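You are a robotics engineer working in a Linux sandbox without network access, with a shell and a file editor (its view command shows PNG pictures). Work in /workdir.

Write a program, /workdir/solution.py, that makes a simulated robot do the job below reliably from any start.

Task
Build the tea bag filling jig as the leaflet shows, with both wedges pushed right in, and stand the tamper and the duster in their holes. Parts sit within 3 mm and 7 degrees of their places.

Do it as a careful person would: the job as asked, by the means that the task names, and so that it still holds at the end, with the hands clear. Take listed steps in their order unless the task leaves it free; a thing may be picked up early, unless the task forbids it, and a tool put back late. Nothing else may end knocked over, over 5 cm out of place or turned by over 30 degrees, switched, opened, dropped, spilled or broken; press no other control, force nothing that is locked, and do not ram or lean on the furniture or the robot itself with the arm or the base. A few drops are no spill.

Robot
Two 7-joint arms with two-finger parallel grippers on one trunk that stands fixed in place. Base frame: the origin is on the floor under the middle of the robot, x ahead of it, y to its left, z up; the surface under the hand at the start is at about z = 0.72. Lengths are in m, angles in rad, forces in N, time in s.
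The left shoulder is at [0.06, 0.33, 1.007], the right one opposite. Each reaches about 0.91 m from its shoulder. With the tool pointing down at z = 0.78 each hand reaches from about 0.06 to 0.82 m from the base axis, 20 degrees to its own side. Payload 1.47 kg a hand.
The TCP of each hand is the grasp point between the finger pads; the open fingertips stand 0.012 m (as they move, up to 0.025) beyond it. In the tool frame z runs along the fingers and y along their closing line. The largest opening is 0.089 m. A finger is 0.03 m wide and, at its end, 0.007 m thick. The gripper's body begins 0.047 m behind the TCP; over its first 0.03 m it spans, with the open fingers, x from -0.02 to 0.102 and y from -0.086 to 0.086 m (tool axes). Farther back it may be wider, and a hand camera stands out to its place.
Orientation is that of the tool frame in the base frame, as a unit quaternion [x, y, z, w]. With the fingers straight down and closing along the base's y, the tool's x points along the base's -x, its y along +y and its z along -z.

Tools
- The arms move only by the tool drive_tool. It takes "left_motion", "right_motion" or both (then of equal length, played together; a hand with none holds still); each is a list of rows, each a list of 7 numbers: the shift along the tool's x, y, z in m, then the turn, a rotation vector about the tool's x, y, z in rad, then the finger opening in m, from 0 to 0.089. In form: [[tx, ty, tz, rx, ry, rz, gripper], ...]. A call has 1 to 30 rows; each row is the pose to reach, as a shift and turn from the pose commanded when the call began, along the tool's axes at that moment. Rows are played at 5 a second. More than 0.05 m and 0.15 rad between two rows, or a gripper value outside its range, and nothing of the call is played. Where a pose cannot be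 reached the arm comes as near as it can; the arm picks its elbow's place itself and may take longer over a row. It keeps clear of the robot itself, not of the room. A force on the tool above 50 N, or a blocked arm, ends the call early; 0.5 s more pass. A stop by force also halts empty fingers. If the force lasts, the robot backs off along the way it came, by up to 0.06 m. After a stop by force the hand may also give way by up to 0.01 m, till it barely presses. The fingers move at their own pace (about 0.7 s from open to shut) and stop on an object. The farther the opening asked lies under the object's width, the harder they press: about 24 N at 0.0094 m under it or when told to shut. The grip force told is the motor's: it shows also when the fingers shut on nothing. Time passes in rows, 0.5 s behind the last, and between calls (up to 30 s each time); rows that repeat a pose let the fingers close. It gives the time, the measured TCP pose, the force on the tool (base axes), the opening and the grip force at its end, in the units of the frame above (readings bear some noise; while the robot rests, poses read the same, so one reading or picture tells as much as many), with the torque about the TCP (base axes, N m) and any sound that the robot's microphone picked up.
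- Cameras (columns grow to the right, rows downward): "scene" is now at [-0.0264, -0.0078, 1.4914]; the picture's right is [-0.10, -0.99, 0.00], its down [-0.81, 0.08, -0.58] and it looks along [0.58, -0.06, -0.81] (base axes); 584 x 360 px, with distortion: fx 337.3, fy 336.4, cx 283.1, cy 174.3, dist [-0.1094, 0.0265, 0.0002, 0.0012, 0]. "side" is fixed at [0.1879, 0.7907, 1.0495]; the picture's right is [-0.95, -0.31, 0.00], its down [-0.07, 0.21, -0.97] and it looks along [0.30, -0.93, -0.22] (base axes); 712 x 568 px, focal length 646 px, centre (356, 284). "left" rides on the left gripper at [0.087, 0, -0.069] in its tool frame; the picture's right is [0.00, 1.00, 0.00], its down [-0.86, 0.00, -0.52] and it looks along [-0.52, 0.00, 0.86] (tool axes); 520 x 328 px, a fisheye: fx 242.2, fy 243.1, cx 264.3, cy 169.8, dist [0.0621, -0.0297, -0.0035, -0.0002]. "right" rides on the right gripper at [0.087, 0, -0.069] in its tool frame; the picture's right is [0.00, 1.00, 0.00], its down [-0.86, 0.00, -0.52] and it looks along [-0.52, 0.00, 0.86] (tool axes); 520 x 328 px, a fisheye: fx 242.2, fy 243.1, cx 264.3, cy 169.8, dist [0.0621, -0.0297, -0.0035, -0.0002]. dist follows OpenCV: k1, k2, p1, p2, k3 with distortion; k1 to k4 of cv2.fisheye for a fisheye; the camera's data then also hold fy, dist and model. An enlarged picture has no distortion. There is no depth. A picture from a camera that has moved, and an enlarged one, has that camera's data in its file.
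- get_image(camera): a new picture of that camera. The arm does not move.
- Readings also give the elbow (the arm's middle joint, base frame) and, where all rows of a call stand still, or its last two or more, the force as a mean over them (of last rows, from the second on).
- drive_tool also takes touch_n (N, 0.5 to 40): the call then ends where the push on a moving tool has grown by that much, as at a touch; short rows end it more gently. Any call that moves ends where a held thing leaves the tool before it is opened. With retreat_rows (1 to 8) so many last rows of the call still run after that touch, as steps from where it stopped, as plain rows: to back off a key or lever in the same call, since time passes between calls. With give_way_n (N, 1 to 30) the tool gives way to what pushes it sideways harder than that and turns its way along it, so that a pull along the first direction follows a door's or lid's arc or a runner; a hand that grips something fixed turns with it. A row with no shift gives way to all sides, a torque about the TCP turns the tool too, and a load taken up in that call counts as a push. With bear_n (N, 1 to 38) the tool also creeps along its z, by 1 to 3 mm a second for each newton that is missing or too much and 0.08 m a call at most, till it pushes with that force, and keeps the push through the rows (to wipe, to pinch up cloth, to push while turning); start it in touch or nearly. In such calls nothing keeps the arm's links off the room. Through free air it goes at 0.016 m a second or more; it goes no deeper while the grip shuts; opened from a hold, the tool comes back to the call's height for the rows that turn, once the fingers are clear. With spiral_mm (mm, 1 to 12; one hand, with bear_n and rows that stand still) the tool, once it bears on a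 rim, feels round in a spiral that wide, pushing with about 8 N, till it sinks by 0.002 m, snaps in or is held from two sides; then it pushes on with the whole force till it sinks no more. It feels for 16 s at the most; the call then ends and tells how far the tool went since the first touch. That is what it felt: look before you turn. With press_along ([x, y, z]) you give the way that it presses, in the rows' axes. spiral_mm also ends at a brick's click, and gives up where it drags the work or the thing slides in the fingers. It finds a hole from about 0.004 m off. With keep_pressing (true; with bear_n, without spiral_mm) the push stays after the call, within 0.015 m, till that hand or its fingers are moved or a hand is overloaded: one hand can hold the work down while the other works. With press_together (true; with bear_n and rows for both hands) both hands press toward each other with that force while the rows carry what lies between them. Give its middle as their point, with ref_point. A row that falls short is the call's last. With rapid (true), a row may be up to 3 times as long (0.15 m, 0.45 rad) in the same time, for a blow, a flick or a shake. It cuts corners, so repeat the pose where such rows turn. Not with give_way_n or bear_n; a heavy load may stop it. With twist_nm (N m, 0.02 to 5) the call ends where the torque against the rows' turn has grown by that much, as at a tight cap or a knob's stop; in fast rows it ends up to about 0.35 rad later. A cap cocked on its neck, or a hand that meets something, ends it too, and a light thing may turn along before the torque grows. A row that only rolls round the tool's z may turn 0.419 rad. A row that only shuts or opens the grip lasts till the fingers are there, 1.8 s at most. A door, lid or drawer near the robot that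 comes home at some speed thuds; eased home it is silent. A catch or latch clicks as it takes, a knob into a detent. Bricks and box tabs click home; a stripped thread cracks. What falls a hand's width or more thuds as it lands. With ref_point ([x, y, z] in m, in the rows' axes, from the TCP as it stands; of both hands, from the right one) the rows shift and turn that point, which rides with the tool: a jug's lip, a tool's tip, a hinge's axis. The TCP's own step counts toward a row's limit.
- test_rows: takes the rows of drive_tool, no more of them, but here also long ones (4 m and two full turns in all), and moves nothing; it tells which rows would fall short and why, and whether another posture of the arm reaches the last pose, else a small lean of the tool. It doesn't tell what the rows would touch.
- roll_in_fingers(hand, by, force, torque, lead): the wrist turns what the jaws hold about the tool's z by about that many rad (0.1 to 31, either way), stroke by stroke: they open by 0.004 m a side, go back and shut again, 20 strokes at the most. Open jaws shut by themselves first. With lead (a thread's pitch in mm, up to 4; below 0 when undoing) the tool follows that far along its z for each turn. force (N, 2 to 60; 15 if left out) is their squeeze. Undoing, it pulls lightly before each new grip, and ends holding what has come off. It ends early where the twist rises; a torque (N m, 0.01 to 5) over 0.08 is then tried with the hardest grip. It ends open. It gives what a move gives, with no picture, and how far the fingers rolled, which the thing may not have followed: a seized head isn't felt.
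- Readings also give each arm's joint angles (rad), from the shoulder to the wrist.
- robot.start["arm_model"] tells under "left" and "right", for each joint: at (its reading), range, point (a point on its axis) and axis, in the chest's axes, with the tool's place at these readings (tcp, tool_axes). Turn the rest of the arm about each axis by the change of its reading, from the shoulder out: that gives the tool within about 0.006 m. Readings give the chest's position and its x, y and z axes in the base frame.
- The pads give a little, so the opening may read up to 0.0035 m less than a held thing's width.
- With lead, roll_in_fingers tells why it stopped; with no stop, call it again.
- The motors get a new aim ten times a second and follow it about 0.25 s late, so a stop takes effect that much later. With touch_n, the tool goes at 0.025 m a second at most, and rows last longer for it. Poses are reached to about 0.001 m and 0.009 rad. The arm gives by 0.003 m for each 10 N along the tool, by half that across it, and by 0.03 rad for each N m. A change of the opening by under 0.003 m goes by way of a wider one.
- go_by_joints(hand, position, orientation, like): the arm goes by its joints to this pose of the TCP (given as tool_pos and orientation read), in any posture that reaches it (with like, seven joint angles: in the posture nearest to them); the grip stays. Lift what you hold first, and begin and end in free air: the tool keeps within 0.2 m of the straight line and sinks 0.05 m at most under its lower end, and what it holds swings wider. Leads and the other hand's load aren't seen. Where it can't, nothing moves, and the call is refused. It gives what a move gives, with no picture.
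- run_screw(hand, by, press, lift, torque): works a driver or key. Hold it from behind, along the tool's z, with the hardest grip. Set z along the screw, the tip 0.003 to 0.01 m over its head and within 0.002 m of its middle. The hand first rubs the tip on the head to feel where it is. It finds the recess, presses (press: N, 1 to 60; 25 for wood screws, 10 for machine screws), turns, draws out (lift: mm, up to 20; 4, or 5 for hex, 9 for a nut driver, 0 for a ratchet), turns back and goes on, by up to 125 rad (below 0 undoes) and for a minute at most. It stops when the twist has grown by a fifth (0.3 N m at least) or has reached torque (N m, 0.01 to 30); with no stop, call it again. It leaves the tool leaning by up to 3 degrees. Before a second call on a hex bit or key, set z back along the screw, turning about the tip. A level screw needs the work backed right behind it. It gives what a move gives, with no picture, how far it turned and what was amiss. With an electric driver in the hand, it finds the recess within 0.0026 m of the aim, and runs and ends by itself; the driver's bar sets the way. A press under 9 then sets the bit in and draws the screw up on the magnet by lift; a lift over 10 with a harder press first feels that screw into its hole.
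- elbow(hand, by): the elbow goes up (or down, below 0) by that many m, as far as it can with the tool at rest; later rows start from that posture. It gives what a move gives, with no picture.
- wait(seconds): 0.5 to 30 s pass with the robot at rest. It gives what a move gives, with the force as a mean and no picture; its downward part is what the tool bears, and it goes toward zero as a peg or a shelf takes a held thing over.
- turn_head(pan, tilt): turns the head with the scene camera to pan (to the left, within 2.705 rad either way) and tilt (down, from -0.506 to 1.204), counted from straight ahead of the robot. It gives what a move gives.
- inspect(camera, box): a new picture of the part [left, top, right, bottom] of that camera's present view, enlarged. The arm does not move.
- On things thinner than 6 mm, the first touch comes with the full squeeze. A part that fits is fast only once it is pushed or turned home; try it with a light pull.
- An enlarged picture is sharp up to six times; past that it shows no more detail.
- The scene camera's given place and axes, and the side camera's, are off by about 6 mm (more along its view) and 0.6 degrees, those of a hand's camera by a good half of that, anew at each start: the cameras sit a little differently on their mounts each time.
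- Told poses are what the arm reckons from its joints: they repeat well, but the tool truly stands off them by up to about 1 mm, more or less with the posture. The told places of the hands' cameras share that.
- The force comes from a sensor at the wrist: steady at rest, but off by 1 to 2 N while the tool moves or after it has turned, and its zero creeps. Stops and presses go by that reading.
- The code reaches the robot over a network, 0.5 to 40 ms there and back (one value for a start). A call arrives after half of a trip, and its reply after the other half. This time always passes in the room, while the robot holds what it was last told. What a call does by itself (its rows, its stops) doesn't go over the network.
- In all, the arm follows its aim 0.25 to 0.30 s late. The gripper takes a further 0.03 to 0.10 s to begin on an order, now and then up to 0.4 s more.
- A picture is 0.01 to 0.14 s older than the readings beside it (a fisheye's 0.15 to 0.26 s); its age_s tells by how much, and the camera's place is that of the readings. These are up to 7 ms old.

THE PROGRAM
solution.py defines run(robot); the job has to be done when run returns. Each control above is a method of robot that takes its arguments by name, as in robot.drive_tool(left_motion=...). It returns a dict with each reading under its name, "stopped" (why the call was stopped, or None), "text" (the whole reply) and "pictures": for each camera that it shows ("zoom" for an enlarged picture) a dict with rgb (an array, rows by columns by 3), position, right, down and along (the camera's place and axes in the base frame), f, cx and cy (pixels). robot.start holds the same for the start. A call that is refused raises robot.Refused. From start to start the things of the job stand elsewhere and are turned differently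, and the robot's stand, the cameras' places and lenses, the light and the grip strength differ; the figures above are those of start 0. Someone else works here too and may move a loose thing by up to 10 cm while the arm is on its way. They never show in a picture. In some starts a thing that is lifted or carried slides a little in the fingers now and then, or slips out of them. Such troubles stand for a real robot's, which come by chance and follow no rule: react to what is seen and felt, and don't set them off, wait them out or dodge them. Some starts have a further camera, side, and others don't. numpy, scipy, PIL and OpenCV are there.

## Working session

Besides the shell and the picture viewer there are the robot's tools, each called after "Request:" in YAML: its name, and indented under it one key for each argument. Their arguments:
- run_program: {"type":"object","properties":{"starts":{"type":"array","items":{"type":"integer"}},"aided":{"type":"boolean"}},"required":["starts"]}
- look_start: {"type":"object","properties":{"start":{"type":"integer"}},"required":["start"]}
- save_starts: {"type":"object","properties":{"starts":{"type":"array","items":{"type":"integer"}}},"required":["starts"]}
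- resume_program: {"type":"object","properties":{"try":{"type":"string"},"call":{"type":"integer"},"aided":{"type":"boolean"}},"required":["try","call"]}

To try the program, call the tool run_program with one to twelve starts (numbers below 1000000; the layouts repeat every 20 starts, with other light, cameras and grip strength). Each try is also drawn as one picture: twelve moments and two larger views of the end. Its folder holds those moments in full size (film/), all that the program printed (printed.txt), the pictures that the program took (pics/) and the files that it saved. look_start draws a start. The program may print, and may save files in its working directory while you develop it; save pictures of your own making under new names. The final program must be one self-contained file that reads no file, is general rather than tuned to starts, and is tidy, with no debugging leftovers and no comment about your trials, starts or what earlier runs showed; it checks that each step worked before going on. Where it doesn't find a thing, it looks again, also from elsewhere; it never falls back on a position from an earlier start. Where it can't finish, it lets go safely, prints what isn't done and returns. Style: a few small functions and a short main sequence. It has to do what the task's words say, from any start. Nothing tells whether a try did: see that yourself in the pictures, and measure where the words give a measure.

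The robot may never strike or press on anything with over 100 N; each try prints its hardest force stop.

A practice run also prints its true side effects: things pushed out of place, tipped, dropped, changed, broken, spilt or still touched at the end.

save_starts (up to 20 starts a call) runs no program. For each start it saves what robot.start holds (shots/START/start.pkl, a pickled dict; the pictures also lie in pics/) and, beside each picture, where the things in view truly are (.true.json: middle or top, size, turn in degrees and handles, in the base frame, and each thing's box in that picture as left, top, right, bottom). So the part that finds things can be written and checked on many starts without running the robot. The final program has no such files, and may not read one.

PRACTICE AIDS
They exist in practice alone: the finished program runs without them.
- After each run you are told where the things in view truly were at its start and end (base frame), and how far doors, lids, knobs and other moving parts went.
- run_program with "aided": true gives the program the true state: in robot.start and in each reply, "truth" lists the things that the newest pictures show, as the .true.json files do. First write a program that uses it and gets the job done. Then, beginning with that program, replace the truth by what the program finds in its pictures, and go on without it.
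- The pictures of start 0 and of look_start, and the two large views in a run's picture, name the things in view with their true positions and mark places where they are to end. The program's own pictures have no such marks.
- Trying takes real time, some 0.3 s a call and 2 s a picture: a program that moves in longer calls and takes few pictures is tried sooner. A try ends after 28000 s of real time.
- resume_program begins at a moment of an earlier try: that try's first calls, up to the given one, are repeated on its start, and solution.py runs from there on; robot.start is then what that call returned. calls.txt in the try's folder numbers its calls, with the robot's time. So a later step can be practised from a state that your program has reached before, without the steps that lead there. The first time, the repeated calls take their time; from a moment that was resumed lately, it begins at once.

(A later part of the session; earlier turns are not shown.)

```bash
cd /workdir; cat src/e_hand.py src/g_survey.py src/h_find.py
```

```text
# ---------------------------------------------------------------- driving a hand

POINTING_DOWN = frame(turn=Y * np.pi)
LENS = frame((0.087, 0, -0.069), Y * -0.544) @ frame(turn=Z * np.pi / 2)      # a hand's camera in its tool frame
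WIDE_OPEN, FINGER_THICK = 89 * MM, 6.2 * MM


class Hand:
    """One arm with its gripper and camera.  aim is the commanded pose; grasp is the load's pose in the tool."""

    def __init__(self, robot, name, readings):
        self.robot, self.name, self.readings = robot, name, readings
        self.joints = Joints(robot.start["arm_model"][name], np.array(robot.start["chest position"]))
        self.side = int(self.joints.side)
        self.aim, self.opening = self.pose, WIDE_OPEN
        self.load = self.grasp = self.grip = None
        self.parked = False

    def reading(self, name):
        return np.array(self.readings[f"{self.name}_{name}"], float)

    @property
    def pose(self):
        return frame(self.reading("tool_pos"), Rotation.from_quat(self.reading("orientation")).as_rotvec())

    @property
    def load_pose(self):
        return self.pose @ self.grasp

    @property
    def shape(self):
        return hand_shape(int(np.clip(round(self.reading("finger_gap") / MM), 0, 89)))

    @property
    def holding(self):
        return self.load is not None and self.reading("finger_gap") > self.opening + 2 * MM

    def placing(self, pose, shift=(0, 0, 0)):
        """The tool's pose that brings the load to a pose, shifted."""
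        return shifted(pose, shift) @ inverse(self.grasp)

    def call(self, control, aim=None, **arguments):
        """Use one of the robot's controls; tells why it stopped early, if it did."""
        try:
            reply = getattr(self.robot, control)(**arguments)
        except self.robot.Refused as refusal:
            raise Trouble(f"the robot refused {control}") from refusal
        self.readings.update(reply)
        self.aim = self.pose if reply["stopped"] else self.aim if aim is None else aim
        return reply["stopped"]

    def move(self, *targets, speed=0.12, **options):
        """Go straight to a pose, or to several in turn."""
        steps = [np.zeros(6)]
        for target in targets:
            change = inverse(self.aim) @ target
            step = np.r_[change[:3, 3], turn_of(change)]
            way, turn = np.linalg.norm((step - steps[-1]).reshape(2, 3), axis=1)
            count = int(np.clip(np.ceil(max(way / speed / 0.2, turn / 0.08)), 1, 30 // len(targets)))
            steps += list(np.linspace(steps[-1], step, 1 + count)[1:])
        rows = [[*step.tolist(), self.opening] for step in steps[1:]]
        return self.call("drive_tool", targets[-1], **{f"{self.name}_motion": rows}, **options)

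    def rise(self, height, **options):
        return self.move(shifted(self.aim, Z * height), **options)

    def steer(self, *targets, **options):
        """Move so that the measured pose, rather than the commanded one, comes to the targets."""
        lag = inverse(self.pose) @ self.aim
        return self.move(*(target @ lag for target in targets), **options)

    def swing(self, target, angles):
        """Go to a pose by the joints or, where that is refused, along the same path by rows."""
        try:
            return self.call("go_by_joints", target, hand=self.name, position=target[:3, 3].tolist(),
                             orientation=Rotation.from_matrix(target[:3, :3]).as_quat().tolist(), like=angles.tolist())
        except Trouble:
            path = self.joints.forward(np.linspace(self.reading("joint angles"), angles, 13))[0]
            stops = (self.move(*poses, speed=0.15) for poses in np.split(path[1:], 4))
            return next(filter(None, stops), None) or self.move(target)

    def rest(self, seconds=0.5):
        self.call("wait", seconds=seconds)

    def set_fingers(self, opening):
        self.opening = float(np.clip(opening, 0, WIDE_OPEN))
        self.call("drive_tool", **{f"{self.name}_motion": [[0, 0, 0, 0, 0, 0, self.opening]] * 3})


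# ---------------------------------------------------------------- pictures of the table

def outline(pose, xs, ys, zs):
    return carry(pose, block(xs, ys, zs) * MM)


def find_base(bench):
    """The jig's rough pose from the head's camera."""
    shape = SHAPES["base"]
    height, width = bench.robot.start["pictures"]["scene"]["rgb"].shape[:2]
    for pan, tilt in ((-0.15, 0.95), (-0.4, 0.9), (0.15, 0.9)):
        bench.hands[0].call("turn_head", pan=pan, tilt=tilt)
        bench.hands[0].rest()
        view = bench.enlarge("scene", (0.25 * width, 0.15 * height, 0.75 * width, 0.75 * height))
        match = search(shape, frame((0.6, -0.05, TABLE_Z)), [view], spread_of((130, 130, 1), (0.1, 0.1, 1)), most=5000)
        match = search(shape, match.pose, [view], spread_of((6, 6, 0.5), (0.1, 0.1, 4)))
        if match.quality > 0.55:
            bench.head = view.told
            return match.pose
    raise Trouble("the jig's base is not to be seen")


def calibrate(bench, camera, view):
    """With one more view of the base, work out anew the jig's pose and how the cameras sit on their mounts."""
    shape = SHAPES["base"]
    far = 5 if any(name == camera != "scene" for name, *_ in bench.sightings) else 18
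    match = search(shape, bench.jig, [view], spread_of((far, far, far / 2), (0.4, 0.4, 0.5)), most=3000)
    if DEBUG: print(camera, round(match.quality, 2), round(match.seen, 2), fmt(match.pose))  #dev
    if match.quality < 0.65 or match.seen < 0.25:
        return
    index = view.visible(shape, match.pose)
    pixels, normals, _ = view.trace(*shape.edges(match.pose, index))
    offsets, clear = edge_offsets(view, pixels, normals, 1.5)
    weights = np.sqrt(50 * clear / len(index)) / (1 + (2 * offsets) ** 2)
    bench.sightings.append((camera, view, shape.points[index], pixels + offsets[:, None] * normals,
                            normals * weights[:, None]))
    spreads = np.ravel([np.repeat((3 * MM, 0.35 * DEG), 3) * (2 if name == "scene" else 1) for name in bench.mounts])

    def unpack(values):
        mounts = [frame(v[:3], v[3:]) for v in values[4:].reshape(-1, 6)]
        return frame(values[:3], Z * values[3]), dict(zip(bench.mounts, mounts))

    def errors(values):
        jig, mounts = unpack(values)
        misses = [values[4:] / spreads, [(values[2] - TABLE_Z) / MM]]
        for name, seen, points, edges, across in bench.sightings:
            seen.pose = seen.told @ mounts[name]
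            misses.append(np.sum((seen.project(carry(jig, points)) - edges) * across, axis=1))
        return np.concatenate(misses)

    bench.jig, bench.mounts = unpack(least_squares(errors, np.r_[bench.jig[:3, 3], 0, 0 * spreads], x_scale=0.01).x)
    bench.table = bench.jig


# Where the left hand's camera looks (the right one's mirrors it): heading, distance, target and width of the picture.
VANTAGES = ((15, 450, (-80, 220), (20, 440)), (90, 450, (-80, 250), (0, 440)), (90, 300, (0, -40), (-180, 180)),
            (-90, 300, (0, 40), (-180, 180)), (-80, 450, (-80, 170), (-160, 400)))


def table_pictures(bench, swerve=0):
    """Pictures of the table, each with its camera: from the head, and from each hand in several directions."""
    bench.surveyed = False
    for hand in bench.hands[::-1]:
        bench.park(hand)
        if hand.opening < WIDE_OPEN:
            hand.set_fingers(WIDE_OPEN)
    for y in (-290, 0, 270):
        yield "scene", bench.look("scene", outline(bench.table, TABLE_X, (y - 180, y + 180), (0, 150)))
    for hand, (heading, distance, (x, y), ys) in product(bench.hands[::-1], VANTAGES):
        target = carry(bench.table, np.array([x, hand.side * y, 0]) * MM)
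        pose = bench.vantage(hand, target, hand.side * (heading + swerve) * DEG, distance * MM)
        if pose is not None and attempt(bench.travel, hand, pose):
            hand.rest()
            yield hand.name, bench.look(hand.name, outline(bench.table, TABLE_X, hand.side * np.array(ys), (0, 100)))
    bench.surveyed = True


def first_views(bench):
    """Find the base, calibrate the cameras on it, and return views of the whole table."""
    bench.jig = bench.table = find_base(bench)
    for camera in bench.mounts:
        calibrate(bench, camera, bench.look(camera, carry(bench.jig, SHAPES["base"].corners * 1.2)))
    pictures = []
    for camera, view in table_pictures(bench):
        calibrate(bench, camera, view)
        pictures.append((camera, view))
    for camera, view in pictures:
        view.pose = view.told @ bench.mounts[camera]
    return [view for _, view in pictures]


# ---------------------------------------------------------------- finding the things

WOOD, BLUE, RED, BROWN, GREY = (0.3, 1.0), (-2, -0.25), (0.7, 2), (0.12, 0.8), (-0.15, 0.15)     # ranges of warmth

# For each kind: how many there are, the turn after which it looks the same, its colour, and points (mm) that show it.
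LOOKS = {
    "bar": (1, 180, WOOD, [(0, 0, 11), *block((-165, -62, 62, 165), (-20, 20), (11,))]),
    "tool rack": (1, 360, WOOD, [(0, 0, 23), *block((-22, 22), (-100, -55, 58, 100), (23,))]),
    "funnel rack": (1, 90, WOOD, [(0, 0, 29), *block((-52, 52), (-20, 20), (29,)),
                                  *block((-20, 20), (-52, 52), (29,))]),
    "upright": (2, 180, WOOD, [(0, 0, 90), (0, 0, 121), *block((0,), (-14, 14), (35, 85))]),
    "holder": (4, 180, BLUE, [(0, 0, 10), *block((-19, 19), (-11, 11), (10,))]),
    "duster": (1, 0, RED, [(0, 0, 45), (0, 0, 32)]),
    "tamper": (1, 0, BROWN, [(0, 0, 82), (0, 0, 55)]),
    "funnel": (4, 0, GREY, [(0, 0, 65), (0, 0, 45)]),
    "wedge": (2, 360, BROWN, [(10, 0, 10), (15, 0, 6), (-5, 0, 5)]),
}
RACK_PLACES = {"upright": [("tool rack", (0, y, 4), np.pi / 2) for y in (85, 30)],
               "tamper": [("tool rack", (0, -25, 4), 0)], "duster": [("tool rack", (0, -80, 4), 0)],
               "funnel": [("funnel rack", place, 0) for place in block((-42, 42), (-42, 42), (4,))]}
ON_THE_TABLE, ANYHOW = spread_of((10, 10, 0.5), (0.3, 0.3, 12)), spread_of((6, 6, 4), (8, 8, 8))
UNCHANGED, LIKELY, CERTAIN = 0.95, 1.1, 1.25     # marks of a match
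SWERVES = (0, 25, -25, 45, -45)                  # degrees by which the hands' cameras turn from one look to the next


def coloured(views, points, colour):
    """The share of sightings in which each set of points has the colour."""
    tints = warmth(views, points)
    return np.sum((tints > colour[0]) & (tints < colour[1]), axis=(0, 2)) / (np.isfinite(tints).sum(axis=(0, 2)) + 0.1)


def table_grid(bench, step):
    xs, ys = (np.arange(*span, step / MM) for span in (TABLE_X, TABLE_Y))
    return carry(bench.table, block(xs, ys, (0,)) * MM).reshape(len(xs), len(ys), 3)


def with_colour(kind, poses, views, share=1.0):
    """Those poses at which the views show the kind's colour."""
    colour, cores = LOOKS[kind][2:]
    least = share * {"holder": 0.35, "funnel rack": 0.45}.get(kind, 0.65 if colour == WOOD else 0.6)
    return poses[coloured(views, carry(poses, np.array(cores) * MM), colour) > least] if len(poses) else poses


def standing_poses(bench, kind, views, step):
    """Poses on the table at which the known things and the views' colours allow a thing of this kind to stand."""
    _, period, colour, cores = LOOKS[kind]
    cores = np.array(cores) * MM
    spots = table_grid(bench, step).reshape(-1, 1, 3) + Z * cores[0, 2]
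    spots = spots[coloured(views, spots, colour) > (0.25 if kind in ("holder", "funnel rack") else 0.42)]
    turns = np.arange(0, max(period, 1) * DEG, min(1.2 * step / SHAPES[kind].radius, 15 * DEG))
    poses = np.repeat([[frame(turn=Z * turn) @ frame(-cores[0]) for turn in turns]], len(spots), axis=0)
    poses[:, :, :3, 3] += spots
    poses = with_colour(kind, poses.reshape(-1, 4, 4), views)
    return poses[least_gaps(carry(poses, cores), bench.bodies(), 0.01) > 2 * MM] if len(poses) else poses


class Ground:
    """The heights at which a falling thing meets something: with and without what is up on the uprights."""
    STEP = 2 * MM

    def __init__(self, bench):
        self.grid = table_grid(bench, self.STEP)
        self.into = inverse(frame(self.grid[0, 0], turn_of(bench.table)))
        self.layers = np.repeat([self.grid[..., 2]], 2, axis=0)
        for shape, pose in bench.bodies():
            tops = shape.exits(carry(inverse(pose), self.grid.reshape(-1, 3)), carry(inverse(pose), 100 * Z))
            layers = self.layers[int(lowest(shape, pose) > TABLE_Z + 0.05):]
            np.maximum(layers, self.grid[..., 2] + (100 - TABLE_Z) * tops.reshape(layers.shape[1:]), out=layers)

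    def under(self, points, layer):
        cells = (carry(self.into, points.reshape(-1, 3))[:, :2] / self.STEP).round().astype(int)
        cells = np.clip(cells, 0, np.array(self.grid.shape[:2]) - 1).T.reshape(2, *points.shape[:-1])
        return self.layers[layer, cells[0], cells[1]]

    def settle(self, shape, poses, layer):
        """Let each pose down and tip it until it rests."""
        dots = shape.dots[::1 + len(shape.dots) // 150]
        turns, middles = poses[:, :3, :3], carry(poses, dots.mean(axis=0)[None])
        for angle in 16 * DEG * 0.75 ** np.arange(11):
            arms = (dots - dots.mean(axis=0)) @ turns.transpose(0, 2, 1)
            sunk = self.under(middles + arms, layer) - arms[..., 2]
            lever = arms[np.arange(len(arms)), sunk.argmax(axis=1)]
            turns = Rotation.from_rotvec(unit(np.cross(lever, Z)) * angle).as_matrix() @ turns
        middles[:, 0, 2] = sunk.max(axis=1)
        return poses_of(turns, middles[:, 0] - turns @ dots.mean(axis=0))


def unexplained(views, bodies):
    """Copies of the views that leave out the edges of the bodies."""
    copies = [copy(view) for view in views]
    for view in copies:
        known = np.zeros(view.free.shape, np.uint8)
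        for shape, pose in bodies:
            for pixel in view.project(carry(pose, shape.points[view.visible(shape, pose, bodies)])):
                cv2.circle(known, pixel.round().astype(int), 1 + int(2 * MM * view.scale(pose[:3, 3])), 1, -1)
        view.free = view.free & (known == 0)
    return copies


def clutter(views, bodies, places, radius):
    """How thickly edges that none of the bodies explains lie round each place."""
    found = []
    for view, bare in zip(views, unexplained(views, bodies)):
        edges = np.linalg.norm(view.field(1), axis=2) ** 2 * bare.free
        density = cv2.GaussianBlur(edges, (0, 0), 0.35 * radius * view.scale(places.mean(axis=0)))
        found.append(np.where(view.shows(places, bodies), lookup(density, view.project(places))[:, 0], np.nan))
    return np.nansum(found, axis=0) / (np.isfinite(found).sum(axis=0) + 1)


def strange_places(bench, ground, views, radius):
    """The places where such edges have grown most since the first survey, each with its layer of the ground."""
    grid = ground.grid[::4, ::4].reshape(-1, 3)
    places, layers = np.tile(grid, (2, 1)), np.repeat((0, 1), len(grid))
    places[:, 2] = ground.under(places, layers) + 0.012
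    growth = clutter(views, bench.bodies(), places, radius) - clutter(*bench.at_first, places, radius)
    for _ in range(12):
        best = growth.argmax()
        log("   strange", np.round(carry(inverse(bench.jig), places[best]) * 1000), layers[best], round(growth[best], 2))  #dev
        yield places[best], layers[best]
        growth[np.linalg.norm(places - places[best], axis=1) < max(0.8 * radius, 0.03)] = -1


def dropped_poses(kind, ground, layer, place, views, _):
    """Lists of poses, one for each of its rests, in which a thing may have come to lie near a place."""
    shape, chance, count = SHAPES[kind], np.random.default_rng(0), 5000
    shifts = chance.uniform(-1, 1, (count, 3)) * (0.015 + 0.5 * shape.radius)
    poses = poses_of(Rotation.from_rotvec(Z * chance.uniform(0, 2 * np.pi, (count, 1))).as_matrix(), place + shifts)
    return [with_colour(kind, ground.settle(shape, poses @ rest, layer), views, 0.5) for rest in rests(kind)]


def difference(view, first, bodies, moved):
    """At every other pixel: how unlike the first picture a view is (nan if unknown), and how far off the bodies are."""
    (cells, rays), eye = view.rays(view.pose, 2), view.pose[:3, 3]
    reach = np.minimum((eye[2] - TABLE_Z) / np.maximum(-rays[:, 2], 0.01), 1.2)
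    table = eye + rays * reach[:, None]
    depth = reach * (1 - exits_from(bodies, table, eye))
    earlier = first.project(eye + rays * depth[:, None]).reshape(cells.shape)
    change = np.log((lookup(view.smooth, cells) + 10) / (lookup(first.smooth, earlier) + 10))
    change -= np.median(change, axis=(0, 1))
    change = np.sum((change - 0.7 * change.mean(axis=2, keepdims=True)) ** 2, axis=2)      # shadows count for less
    change = cv2.GaussianBlur(change / (change + 0.1 ** 2), (0, 0), 1)
    covered = cv2.dilate(hidden(moved, table, eye).reshape(change.shape).astype(np.uint8), np.ones((5, 5)))
    known = view.inside(cells) & first.inside(earlier) & (covered == 0)
    return np.dstack([np.where(known, change, np.nan), depth.reshape(change.shape)]).astype(np.float32)


class Changes:
    """For each small cell of the space over the table: how unlike the first survey it looks, from 0 to 1."""
    LOW, HIGH, STEP = np.array([TABLE_X[0], TABLE_Y[0], -2]) * MM, np.array([200, TABLE_Y[1], 180]) * MM, 5 * MM

    def __init__(self, bench, views):
        (firsts, then), now = bench.at_first, bench.bodies()
        moved = [(shape, pose) for these, those in ((then, now), (now, then)) for shape, pose in these
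                 if not any(shape is other and np.abs(pose - place)[:3, 3].max() < 2 * MM for other, place in those)]
        self.corner, counts = bench.table @ frame(self.LOW), ((self.HIGH - self.LOW) / self.STEP).astype(int)
        self.cells = carry(self.corner, np.indices(counts).reshape(3, -1).T * self.STEP)
        total, seen = np.zeros((2, len(self.cells)))
        for view, first in product(views, firsts):
            if np.abs(view.pose - first.pose).max() < 0.02 and np.abs(view.centre - first.centre).max() < 30:
                small = difference(view, first, now + [(SURROUNDINGS, bench.table)], moved)
                change, depth = lookup(small, (view.project(self.cells) - 1) / 2).T
                clear = np.isfinite(change) & (np.linalg.norm(self.cells - view.pose[:3, 3], axis=1) < depth)
                total, seen = total + np.where(clear, change, 0), seen + clear
        self.values = np.pad((total / (seen + 1)).reshape(counts)[1:-1, 1:-1, 1:-1], 1)

    def at(self, points):
        index = (carry(inverse(self.corner), points.reshape(-1, 3)) / self.STEP).round().astype(int)
        return self.values[tuple(np.clip(index, 0, np.array(self.values.shape) - 1).T)].reshape(points.shape[:-1])

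    def places(self, radius):
        """The places that have changed most, well apart."""
        marks = gaussian_filter(self.values ** 2, 0.2 * radius / self.STEP, mode="constant").ravel()
        for _ in range(3):
            place = self.cells[marks.argmax()]
            log("   changed", np.round(carry(inverse(self.corner), place) * 1000 + self.LOW * 1000), round(marks.max(), 2))  #dev
            yield place
            marks[np.linalg.norm(self.cells - place, axis=1) < max(radius, 0.03)] = 0


def bred(shape, poses, marks, count, size, chance):
    """So many new poses: the best tenth of the old ones, shifted and turned at random by about the size."""
    poses = np.resize(poses[np.argsort(-marks)[:count // 10]], (count, 4, 4))
    turns = Rotation.from_rotvec(chance.normal(0, size / shape.radius, (count, 3))).as_matrix() @ poses[:, :3, :3]
    middles = carry(poses, shape.middle[None])[:, 0] + chance.normal(0, size, (count, 3))
    return poses_of(turns, middles - turns @ shape.middle)


def propped_poses(kind, changes, place, views, bare):
    """One list of poses in which a thing, leaning or lying in any way, fills the changed space at a place."""
    shape, chance, (colour, cores) = SHAPES[kind], np.random.default_rng(0), LOOKS[kind][2:]
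    dots, turns = shape.dots[::1 + len(shape.dots) // 80], Rotation.random(30000, chance).as_matrix()
    poses = poses_of(turns, place - np.einsum("nij,nj->ni", turns, chance.choice(dots, len(turns))))
    for size in shape.radius * np.array([0.12, 0.08, 0.05]):
        marks = changes.at(carry(poses, dots)).mean(axis=1)
        marks *= 0.5 + coloured(views, carry(poses, np.array(cores) * MM), colour)
        poses = bred(shape, poses, marks, 15000, size, chance)
    for size in (3 * MM, 2 * MM):
        poses = bred(shape, poses, scores(shape, poses, bare, size + 2 * MM, thin=3), 1500, size, chance)
    return [poses]


def edge_match(shape, pose, views, blockers):
    """How well the edges of the views run along a shape's visible edges, up to 1."""
    total, length = 0.0, 1e-9
    for view in views:
        index = view.visible(shape, pose, blockers)
        if len(index):
            fitting, weight = agreement(view, *shape.edges(pose, index), 1)
            total, length = total + fitting * weight @ shape.lengths[index], length + weight @ shape.lengths[index]
    return total / length


def mark_of(shape, match, views, blockers):
    """How far the views bear a match out, from 0 to 2."""
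    return (edge_match(shape, match.pose, views, blockers) + match.quality) * min(1, match.seen / 0.3)


def matches_among(bench, shape, poses, views, step, count, spread=ON_THE_TABLE):
    """Fits that start from the most promising poses, each with its mark."""
    poses, marks = shortlist(shape, np.reshape(poses, (-1, 4, 4)), views, step)
    middles, found = carry(poses, shape.middle[None])[:, 0], []
    while len(found) < count and np.any(marks > 0.15):
        best = marks.argmax()
        marks[np.linalg.norm(middles - middles[best], axis=1) < max(0.015, 0.25 * shape.radius)] = 0
        match = fit(shape, poses[best], views, spread, bench.bodies(), 1.2 * step, frame(middles[best]))
        found.append((mark_of(shape, match, views, bench.bodies()), match.pose))
    return found


def match_near(bench, shape, pose, views):
    match = search(shape, pose, views, ANYHOW, bench.bodies(), most=5000)
    return mark_of(shape, match, views, bench.bodies()), match.pose


def look_alikes(kind, pose):
    """Other poses of a thing with much the same outline."""
    middle, turns = SHAPES[kind].middle, (90, -90, 180) if kind == "wedge" else (180,)
    return [pose @ frame(middle, X * turn * DEG) @ frame(-middle) for turn in turns]


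def fallen_matches(bench, kind, views, bare, place, guesses):
    """Matches near a place for each list of guesses; edges that were there at first count against them."""
    seeing = [k for k, view in enumerate(views) if view.shows(place[None], bench.bodies())[0]]
    shape, rough, (views, near) = SHAPES[kind], [], ([these[k] for k in seeing] for these in (views, bare))
    for poses in guesses(place, views, near) if len(seeing) > 1 else ():
        rough += matches_among(bench, shape, poses, near, 0.004 + 0.02 * shape.radius, 1, ANYHOW)
    found = [match_near(bench, shape, pose, bare) for mark, pose in rough if mark > 0.8]
    if found:
        found += [match_near(bench, shape, pose, bare) for pose in look_alikes(kind, max(found, key=itemgetter(0))[1])]
    flat = [laid_flat(kind, pose, bench.jig[2, 3]) for _, pose in found]
    found += [(mark + 0.05, pose) for mark, pose in matches_among(bench, shape, flat, bare, 0.002, 1)] if flat else []
    before, bodies = unexplained(*bench.at_first), bench.at_first[1]
    return [(mark - 2 * max(0, edge_match(shape, pose, before, bodies) - 0.25), pose) for mark, pose in found]


def match_lists(bench, kind, views, earlier):
    """Lists of matches for things: in racks, standing, as they were earlier, in seats, and fallen."""
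    shape, bare = SHAPES[kind], unexplained(views, bench.bodies())
    step = 0.008 if shape.radius > 0.08 else 0.005
    places = [rack.pose @ frame(np.array(place) * MM, Z * turn)
              for name, place, turn in RACK_PLACES.get(kind, ()) for rack in bench.of_kind(name)]
    yield matches_among(bench, shape, places, bare, step, 8)
    standing = matches_among(bench, shape, standing_poses(bench, kind, views, step), bare, step, 2 * LOOKS[kind][0] + 7)
    standing = [(mark, pose) for mark, pose in standing if clearance(shape, pose, bench.bodies(), 0.01) > -2 * MM]
    if not (bench.at_first and kind in DEPTHS):
        yield standing
        return
    ground, fallen = Ground(bench), partial(fallen_matches, bench, kind, views, bare)
    yield standing + [match for mark, pose in standing if mark > LIKELY and kind != "bar"
                      for match in fallen(carry(pose, shape.middle), partial(dropped_poses, kind, ground, 0))]
    for pose in earlier + [bench.jig @ seat for seat in seats(kind)]:
        yield [match_near(bench, shape, pose, bare)]
    changes = Changes(bench, views)
    for place in changes.places(shape.radius):
        yield (fallen(place, partial(propped_poses, kind, changes))
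               + fallen(place, partial(dropped_poses, kind, ground, 0)))
    for place, layer in strange_places(bench, ground, views, shape.radius):
        yield fallen(place, partial(dropped_poses, kind, ground, layer))


def adopt(bench, kind, matches, least):
    """Add the best matches that do not run into what is known, till there are enough things of the kind."""
    for mark, pose in sorted(matches, key=itemgetter(0), reverse=True):
        thing, dots = Thing(kind, pose), carry(pose, SHAPES[kind].dots)
        if mark > least and bench.missing(kind):
            room = least_gaps(dots[None, dots[:, 2] > thing.middle[2]], bench.bodies(), 0.01)[0]
            apart = all(np.linalg.norm(other.middle - thing.middle) > 0.012 for other in bench.of_kind(kind))
            if apart and (room > -4 * MM or bench.seated(thing)):
                log("   adopt", kind, round(mark, 2), round(room * 1000), fmt(inverse(bench.jig) @ pose))  #dev
                bench.things.append(thing)


def seek(bench, views, lost=()):
    """Look in the views for all that is missing; the search for a kind ends early on matches that leave no doubt."""
    for kind in filter(bench.missing, LOOKS):
        matches = []
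        for found in match_lists(bench, kind, views, [thing.pose for thing in lost if thing.kind == kind]):
            matches += found
            log("   find", kind, sorted((round(float(m), 2) for m, _ in found), reverse=True)[:7])  #dev
            adopt(bench, kind, found, CERTAIN)
            if not bench.missing(kind):
                break
        adopt(bench, kind, matches, LIKELY)


def follow_base(bench, views):
    """Move the jig, with all that is seated in it, to where the views show its base."""
    jig = [thing for thing in bench.things if thing.kind == "base" or bench.seated(thing)]
    for reach in (4, 50):
        match = search(SHAPES["base"], bench.jig, views, spread_of((reach, reach, 0.3), (0.05, 0.05, 0.5 + reach / 6)),
                       [thing.body for thing in jig[1:]] if reach < 10 else (), most=5000)
        log("   base", round(match.quality, 2), fmt(inverse(bench.jig) @ match.pose))  #dev
        if match.quality > 0.6:
            for thing in jig:
                thing.pose = match.pose @ inverse(bench.jig) @ thing.pose
            bench.jig = match.pose
            return


def still_there(bench, thing, views):
    shape, others = SHAPES[thing.kind], bench.bodies(thing)
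    match = fit(shape, thing.pose, views, spread_of((2, 2, 1), (1, 1, 2)), others)
    log("   stock", thing.kind, bench.seated(thing), round(match.quality, 2), round(mark_of(shape, match, views, others), 2), fmt(inverse(thing.pose) @ match.pose))  #dev
    thing.pose = match.pose
    return mark_of(shape, match, views, others) > UNCHANGED


def take_stock(bench, first=0):
    """Look over the table again, if need be from other sides too: keep what is in its place and seek the rest."""
    swerves = np.roll(SWERVES, -first)
    for swerve in dict.fromkeys((swerves[0], 0, *swerves[1:3])):
        views = [view for _, view in table_pictures(bench, swerve)]
        keep_survey(bench, views)  #dev
        follow_base(bench, views)
        lost = [thing for thing in bench.things[1:] if not still_there(bench, thing, views)]
        bench.things = [thing for thing in bench.things if thing not in lost]
        seek(bench, views, lost)
        if not bench.missing(*LOOKS):
            return


def survey(bench):
    """Find everything for the first time."""
    views = first_views(bench)
    keep_survey(bench, views)  #dev
    bench.things = [Thing("base", bench.jig)]
    seek(bench, views)
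    if bench.missing(*LOOKS):
        take_stock(bench, 1)
    for view in views:
        view.filtered.clear()
    bench.at_first = views, bench.bodies()
```

```bash
cd /workdir; cat src/b_vision.py; cat dev/lg.sh; bash dev/lg.sh 031_start136 200 | tail -70
```

```text
# ---------------------------------------------------------------- matching shapes to pictures

class View:
    """An enlarged (undistorted) picture, its camera's pose, and a mask of where the robot is not in the way."""

    def __init__(self, picture, mount):
        self.told = np.eye(4)
        self.told[:3] = np.column_stack([picture[key] for key in ("right", "down", "along", "position")])
        self.told[:3, :3] = Rotation.from_matrix(self.told[:3, :3]).as_matrix()
        self.pose = self.told @ mount
        self.f, self.centre = picture["f"], np.array([picture["cx"], picture["cy"]]) - 0.5
        self.rgb, self.size = picture["rgb"], np.array(picture["rgb"].shape[1::-1])
        self.free, self.filtered = np.ones(self.size[::-1], bool), {}
        tints = np.log((self.smooth[::4, ::4, 0] + 6) / (self.smooth[::4, ::4, 2] + 6))
        self.cast = np.clip(np.percentile(tints, 30), -0.25, 0.25)

    @property
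    def smooth(self):
        if "smooth" not in self.filtered:
            self.filtered["smooth"] = cv2.GaussianBlur(self.rgb.astype(np.float32), (0, 0), 0.8)
        return self.filtered["smooth"]

    def rays(self, pose, step):
        """A grid of pixels, and the directions in which a camera at the pose sees them."""
        cells = np.stack(np.meshgrid(*(np.arange(step // 2, n, step) for n in self.size)), axis=-1)
        return cells, unit(np.c_[cells.reshape(-1, 2) - self.centre, np.full(cells.size // 2, self.f)]) @ pose[:3, :3].T

    def mask(self, hands, balls):
        """Leave out what the hands' shapes and the balls round the arms' links hide."""
        cells, rays = self.rays(self.told, 4)
        eye = self.told[:3, 3]
        along = np.maximum(rays @ (balls - eye).T, 0)
        covered = np.any(np.sum((balls - eye) ** 2, axis=1) - along ** 2 < LINK_RADIUS ** 2, axis=1)
        covered |= hidden(hands, eye + 1.5 * rays, eye, 0.99)
        covered = cv2.dilate(covered.reshape(cells.shape[:2]).astype(np.uint8), np.ones((3, 3)))
        self.free = cv2.resize(covered, self.size.tolist(), interpolation=cv2.INTER_NEAREST) == 0
        return self

    def project(self, points):
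        local = (points - self.pose[:3, 3]) @ self.pose[:3, :3]
        return self.f * local[..., :2] / np.maximum(local[..., 2:], 0.01) + self.centre

    def inside(self, pixels, border=3):
        kept = np.clip(pixels, border, self.size - 1 - border)
        return np.all(kept == pixels, axis=-1) & self.free[kept[..., 1].astype(int), kept[..., 0].astype(int)]

    def scale(self, point):
        """Pixels per metre at the point."""
        return self.f / max((point - self.pose[:3, 3]) @ self.pose[:3, 2], 0.05)

    def field(self, blur):
        """The direction of the picture's edges as a doubled angle, about 1 long on a clear edge."""
        if blur not in self.filtered:
            image = cv2.GaussianBlur(np.sqrt(self.rgb, dtype=np.float32), (0, 0), max(0.9, 0.6 * blur))
            gx, gy = (cv2.Sobel(image, cv2.CV_32F, *order, scale=1 / 8) for order in ((1, 0), (0, 1)))
            xx, yy, xy = (cv2.GaussianBlur(a.sum(axis=2), (0, 0), 0.7 * blur) for a in (gx * gx, gy * gy, gx * gy))
            faint = (0.13 / max(1.0, 0.6 * blur)) ** 2
            self.filtered[blur] = np.dstack([xx - yy, 2 * xy]) / (xx + yy + faint)[..., None]
        return self.filtered[blur]

    def shows(self, points, blockers):
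        return self.inside(self.project(points)) & ~hidden(blockers, points, self.pose[:3, 3])

    def visible(self, shape, pose, blockers=()):
        """Indices of the shape's edge points that this view shows."""
        index = np.flatnonzero(shape.shown(carry(inverse(pose), self.pose[:3, 3])))
        return index[self.shows(carry(pose, shape.points[index]), [(shape, pose), *blockers])]

    def trace(self, points, tangents):
        """Pixels of edge points, the edges' normals there, and how far they are foreshortened."""
        pixels = self.project(points)
        along = self.project(points + tangents * MM) - pixels
        return pixels, unit(along[..., ::-1] * (1, -1)), np.linalg.norm(along, axis=-1)


def lookup(image, pixels):
    flat = pixels.reshape(-1, 2).astype(np.float32)
    grid = np.resize(flat, (len(flat) // 1000 + 1, 1000, 2))
    values = cv2.remap(image, grid, None, cv2.INTER_LINEAR, borderMode=cv2.BORDER_REPLICATE)
    return values.reshape(grid.shape[0] * 1000, -1)[:len(flat)].reshape(*pixels.shape[:-1], -1)


def agreement(view, points, tangents, blur):
    """How well the picture's edges run along the given ones, and the weight of each point."""
    pixels, normals, stretch = view.trace(points, tangents)
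    field = lookup(view.field(blur), pixels)
    nx, ny = normals[..., 0], normals[..., 1]
    return field[..., 0] * (nx * nx - ny * ny) + field[..., 1] * 2 * nx * ny, stretch * view.inside(pixels)


def scores(shape, poses, views, slack, thin=1):
    """For many poses at once: how well the shape's edges match the views, within about the slack."""
    total, seen = np.zeros(len(poses)), np.zeros(len(poses))
    middles = carry(poses, shape.middle[None])[:, 0]
    chosen = np.arange(0, len(shape.points), thin * max(1, int(slack / MM / 1.5)))
    for view in views:
        pixels, scale = view.project(middles), view.scale(middles.mean(axis=0))
        near = np.flatnonzero(np.all(np.abs(pixels - view.size / 2) < view.size / 2 + shape.radius * scale, axis=1))
        for batch in np.array_split(near, len(near) // 1000 + 1) if len(near) else ():
            turns, places = poses[batch, :3, :3], poses[batch, :3, 3]
            which, index = np.nonzero(shape.shown(np.einsum("nij,ni->nj", turns, view.pose[:3, 3] - places), chosen))
            points, tangents = (np.einsum("nij,nj->ni", turns[which], a[chosen[index]])
                                for a in (shape.points, shape.tangents))
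            match, weight = agreement(view, points + places[which], tangents, max(1, round(0.6 * slack * scale)))
            weight = weight * shape.lengths[chosen[index]]
            count, inside, length, fitting = (np.bincount(which, w, len(batch)) + 1e-12
                                              for w in (None, weight > 0, weight, weight * match))
            total[batch] += inside / count * fitting / length * (inside > 0.5)
            seen[batch] += inside / count
    return total / np.maximum(seen, 0.8)


def shortlist(shape, poses, views, slack):
    """The more promising poses, with their scores."""
    if len(poses) > 1500:
        poses = poses[np.argsort(-scores(shape, poses, views, slack, thin=5))[:1500]]
    return poses, scores(shape, poses, views, slack) if len(poses) else np.zeros(0)


def warmth(views, points):
    """How much redder than blue the points look in each view, against the view's palest parts; nan if unseen."""
    found = []
    for view in views:
        pixels = view.project(points)
        colour = lookup(view.smooth, pixels) + 6
        found.append(np.where(view.inside(pixels), np.log(colour[..., 0] / colour[..., 2]) - view.cast, np.nan))
    return np.array(found)


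def edge_offsets(view, pixels, normals, reach):
    """How far along each normal the nearest clear edge lies (pixels), and how clear it is."""
    steps = np.arange(-np.ceil(2 * reach) - 3, np.ceil(2 * reach) + 4) / 2
    line = pixels[:, None] + steps[:, None] * normals[:, None]
    along = (normals[:, ::-1] * (1, -1))[:, None]
    profile = sum(lookup(view.smooth, line + k * along) for k in (-1.2, 0, 1.2)) / 3
    slope = np.linalg.norm(profile[:, 2:] - profile[:, :-2], axis=2) / np.sqrt(profile[:, 1:-1].mean(axis=2) + 10)
    before, middle, after = slope[:, :-2], slope[:, 1:-1], slope[:, 2:]
    clear = np.where((middle >= before) & (middle > after), middle ** 2 / (middle ** 2 + 0.5 ** 2), 0)
    best = np.argmax(clear * middle ** 0.3 * np.exp(-(steps[2:-2] / reach) ** 2), axis=1)
    before, middle, after, clear = (a[np.arange(len(best)), best] for a in (before, middle, after, clear))
    fraction = np.clip((before - after) / (2 * np.minimum(before - 2 * middle + after, -1e-9)), -0.5, 0.5)
    return steps[2:-2][best] + fraction / 2, clear


@dataclass
class Match:
    pose: np.ndarray
    quality: float          # share of the visible edges that the pictures bear out
    seen: float             # share of the outline that is in view


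def spread_of(shifts, turns):
    """A spread from three shifts in mm and three turns in degrees."""
    return np.r_[np.array(shifts) * MM, np.array(turns) * DEG]


def fit(shape, guess, views, spread, blockers=(), reach=3 * MM, axes=None, prior=None):
    """Draw a pose onto the edges of the views.

    spread gives how far the shape may lie from the prior (the guess, if there is none): three shifts
    and three turns, along and about the given axes (by default the base frame's, at the shape's origin).
    """
    prior = guess if prior is None else prior
    axes = frame(prior[:3, 3]) if axes is None else axes
    local = inverse(axes) @ prior

    def posed(change):
        return axes @ frame(change[:3], change[3:]) @ local

    first = inverse(axes) @ guess @ inverse(local)
    change, stiffness = np.r_[first[:3, 3], turn_of(first)], np.diag(1 / np.square(spread))
    for round_, width in enumerate(reach * np.array([1, 0.8, 0.6, 0.45, 0.3, 0.2, 0.12, 0.1, 0.1])):
        pose, nudged = posed(change), [posed(change + 1e-5 * e) for e in np.eye(6)]
        if round_ % 4 == 0:
            indices = [view.visible(shape, pose, blockers) for view in views]
        normal, pull, found, length = stiffness.copy(), -stiffness @ change, 0.0, 1e-9
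        for view, index in zip(views, indices):
            if len(index) < 5:
                continue
            points, tangents = shape.edges(pose, index)
            pixels, normals, stretch = view.trace(points, tangents)
            window = max(1.5, width * view.scale(points.mean(axis=0)))
            offsets, clear = edge_offsets(view, pixels, normals, window)
            slopes = np.column_stack([np.sum((view.project(carry(p, shape.points[index])) - pixels) * normals, axis=1)
                                      for p in nudged]) / 1e-5
            span = stretch * shape.lengths[index] / MM
            weight = span * clear / (1 + (2.5 * offsets / window) ** 2) ** 2 / 8
            normal += slopes.T * weight @ slopes
            pull += slopes.T @ (weight * offsets)
            found += np.sum(span * np.minimum(1, 2 * clear) * (np.abs(offsets) < 0.75 * window))
            length += span.sum()
        change = change + np.linalg.solve(normal, pull)
    pose = posed(change)
    seen = [shape.lengths[index].sum() / shape.lengths[shape.shown(carry(inverse(pose), view.pose[:3, 3]))].sum()
            for view, index in zip(views, indices)]
    return Match(pose, found / length, max(seen))


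def grid_round(pose, axes, spread, radius, most):
    """At most so many poses that cover twice the spread round a pose (the first of them), and their spacing."""
    for step in 1.5 * MM * 1.15 ** np.arange(40):
        steps = step * np.repeat((1, 1 / radius), 3)
        counts = (2 * np.array(spread) / steps).astype(int)
        if np.prod(2 * counts + 1) <= most:
            break
    grid = steps * list(product(*(sorted(range(-count, count + 1), key=abs) for count in counts)))
    changes = poses_of(Rotation.from_rotvec(grid[:, 3:]).as_matrix(), grid[:, :3])
    return axes @ changes @ inverse(axes) @ pose, step


def search(shape, guess, views, spread, blockers=(), axes=None, most=1500):
    """Like fit, but it also starts from the most promising poses round the guess, and takes the best."""
    axes = frame(carry(guess, shape.middle)) if axes is None else axes
    poses, step = grid_round(guess, axes, spread, shape.radius, most)
    box = block(*np.c_[shape.low, shape.high])
    marks, boxes, matches, index = scores(shape, poses, views, step), carry(poses, box), [], 0
    while len(matches) < 5 and marks[index] > -1:
        matches.append(fit(shape, poses[index], views, spread, blockers, max(2 * MM, 1.3 * step), axes, guess))
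        for pose in (poses[index], matches[-1].pose):
            marks[np.abs(boxes - carry(pose, box)).max(axis=(1, 2)) < 0.9 * step] = -1
        index = marks.argmax()
    return max(matches, key=lambda match: match.quality + 0.02 * (match is matches[0]))
#!/bin/bash
# compact log: drop joint angles
sed -e 's/ q\[[^]]*\]//' -e 's/the commanded pose is now.*//' -e 's/\.0\([],]\)/\1/g' -e 's/, / /g' -e 's/  */ /g' runs/$1/log.txt | cut -c1-${2:-200}
 find funnel []
 strange [ 54. -332. 12.] 0 0.16
 find funnel []
 strange [ -18. -140. 36.] 0 0.16
 find funnel [0.83 0.41]
 #839 1653s r go_by -> [259.8 -440.3 1059.8] F[0.6 -0.7 0.9] g88.4 
 #843 1657s l go_by -> [487.6 140.4 1050.4] F[-0.2 0.4 0] g88.8 
 #846 1664s l go_by -> [480.4 5.7 1050.7] F[-0.6 0 -0.1] g88.8 
 #849 1671s l go_by -> [639.4 -17.5 940.4] F[-0.3 0.1 0.4] g88.8 
 #852 1673s l go_by -> [623.6 96.7 1050.6] F[-0.2 0.4 -0.1] g88.8 
 #855 1677s l go_by -> [259.8 379.9 1059.9] F[-0.2 0 0.2] g88.8 
 #856 1681s r go_by -> [462.6 -441 1050.3] F[0.7 -1.3 0] g88.4 
 #859 1689s r go_by -> [480.1 -336.3 1050.5] F[0.5 -0.6 0.5] g88.4 
 #862 1691s r go_by -> [591.8 -77.3 955.7] F[0.6 -0.7 0.8] g88.4 
 #865 1697s r go_by -> [686.8 -252.4 955.4] F[0.5 -0.8 0.5] g88.4 
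 #868 1699s r go_by -> [622.7 -426.7 1050.2] F[0.2 -1.2 -0.2] g88.4 
 base 0.85 [-0.1 -0.2 0.1] [ 0.01 -0.01 -0.03]
 stock bar True 0.89 1.62 [0.6 0.2 0.5] [-0.22 -0.1 0.08]
 stock tool rack False 0.95 1.81 [ 0.1 0. -0.1] [-0.19 0.14 -0.24]
 stock funnel rack False 0.91 1.81 [-0.2 -0.4 0.4] [-0.04 0.02 -0.06]
 stock upright True 0.87 1.45 [ 0.4 -0.2 0.4] [-0.36 -0.12 -0.11]
 stock upright True 0.73 1.26 [-0.3 -0.1 0. ] [ 0.07 -0.06 -0.07]
 stock holder True 0.84 1.49 [-0.3 0.2 -0.1] [ 0.02 -0.04 -0.07]
 stock holder True 0.87 1.5 [ 0.1 -0.2 0. ] [-0.09 0.13 0.32]
 stock holder True 0.89 1.52 [-0.1 0.3 -0.1] [ 0.1 -0.05 0.28]
 stock holder True 0.91 1.56 [-0.2 0.3 -0.3] [ 0. -0. -0.29]
 stock duster False 0.85 1.42 [-0. -0.2 -0.1] [-0.05 0.1 0.08]
 stock tamper False 0.85 1.68 [-0.5 0.8 0.1] [-0.07 -0.08 -0.08]
 stock funnel True 0.76 1.5 [-0.2 0.1 0.1] [ 0.08 0.22 -0.06]
 stock funnel True 0.77 1.52 [0.1 0. 0.4] [-0.05 0.12 -0.01]
 stock funnel True 0.78 1.52 [ 0.5 -0.3 0. ] [-0.22 -0.15 -0.03]
 stock wedge True 0.91 1.67 [0.3 0.4 0.3] [-0.08 -0.21 -0.17]
 stock wedge True 0.83 1.37 [-0.5 0.3 -0. ] [-0.07 -0.2 0.5 ]
 find funnel []
 find funnel [0.62 0.61 0.6]
 find funnel [0.08]
 find funnel [0.54]
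 find funnel [0.06]
 find funnel [0.38]
 changed [ -50. -145. 88.] 0.2
 find funnel []
 changed [ 0. -170. 38.] 0.2
 find funnel []
 changed [ -85. -130. 128.] 0.19
 find funnel []
 strange [-98. 292. 12.] 0 0.27
 find funnel []
 strange [-18. 4. 36.] 0 0.25
 find funnel [1.09 0.99 0.76]
 strange [-26. -84. 36.] 0 0.25
 find funnel []
 strange [-26. 100. 36.] 0 0.24
 find funnel []
 strange [ 62. 436. 12.] 0 0.24
 find funnel []
 strange [-10. 60. 36.] 0 0.22
 find funnel []
 strange [-10. -44. 36.] 0 0.21
 find funnel [1.11 0.38]
 strange [ -10. -124. 36.] 0 0.17
 find funnel []
 strange [ -2. 196. 12.] 0 0.17
 find funnel []
 strange [-10. 140. 36.] 0 0.16
 find funnel []
 strange [ 54. -340. 12.] 0 0.16
 find funnel []
 strange [ 38. 332. 12.] 0 0.15
 find funnel []
 #871 1732s r go_by -> [259.7 -439.6 1059.4] F[1.1 -0.9 0.6] g88.4 
```

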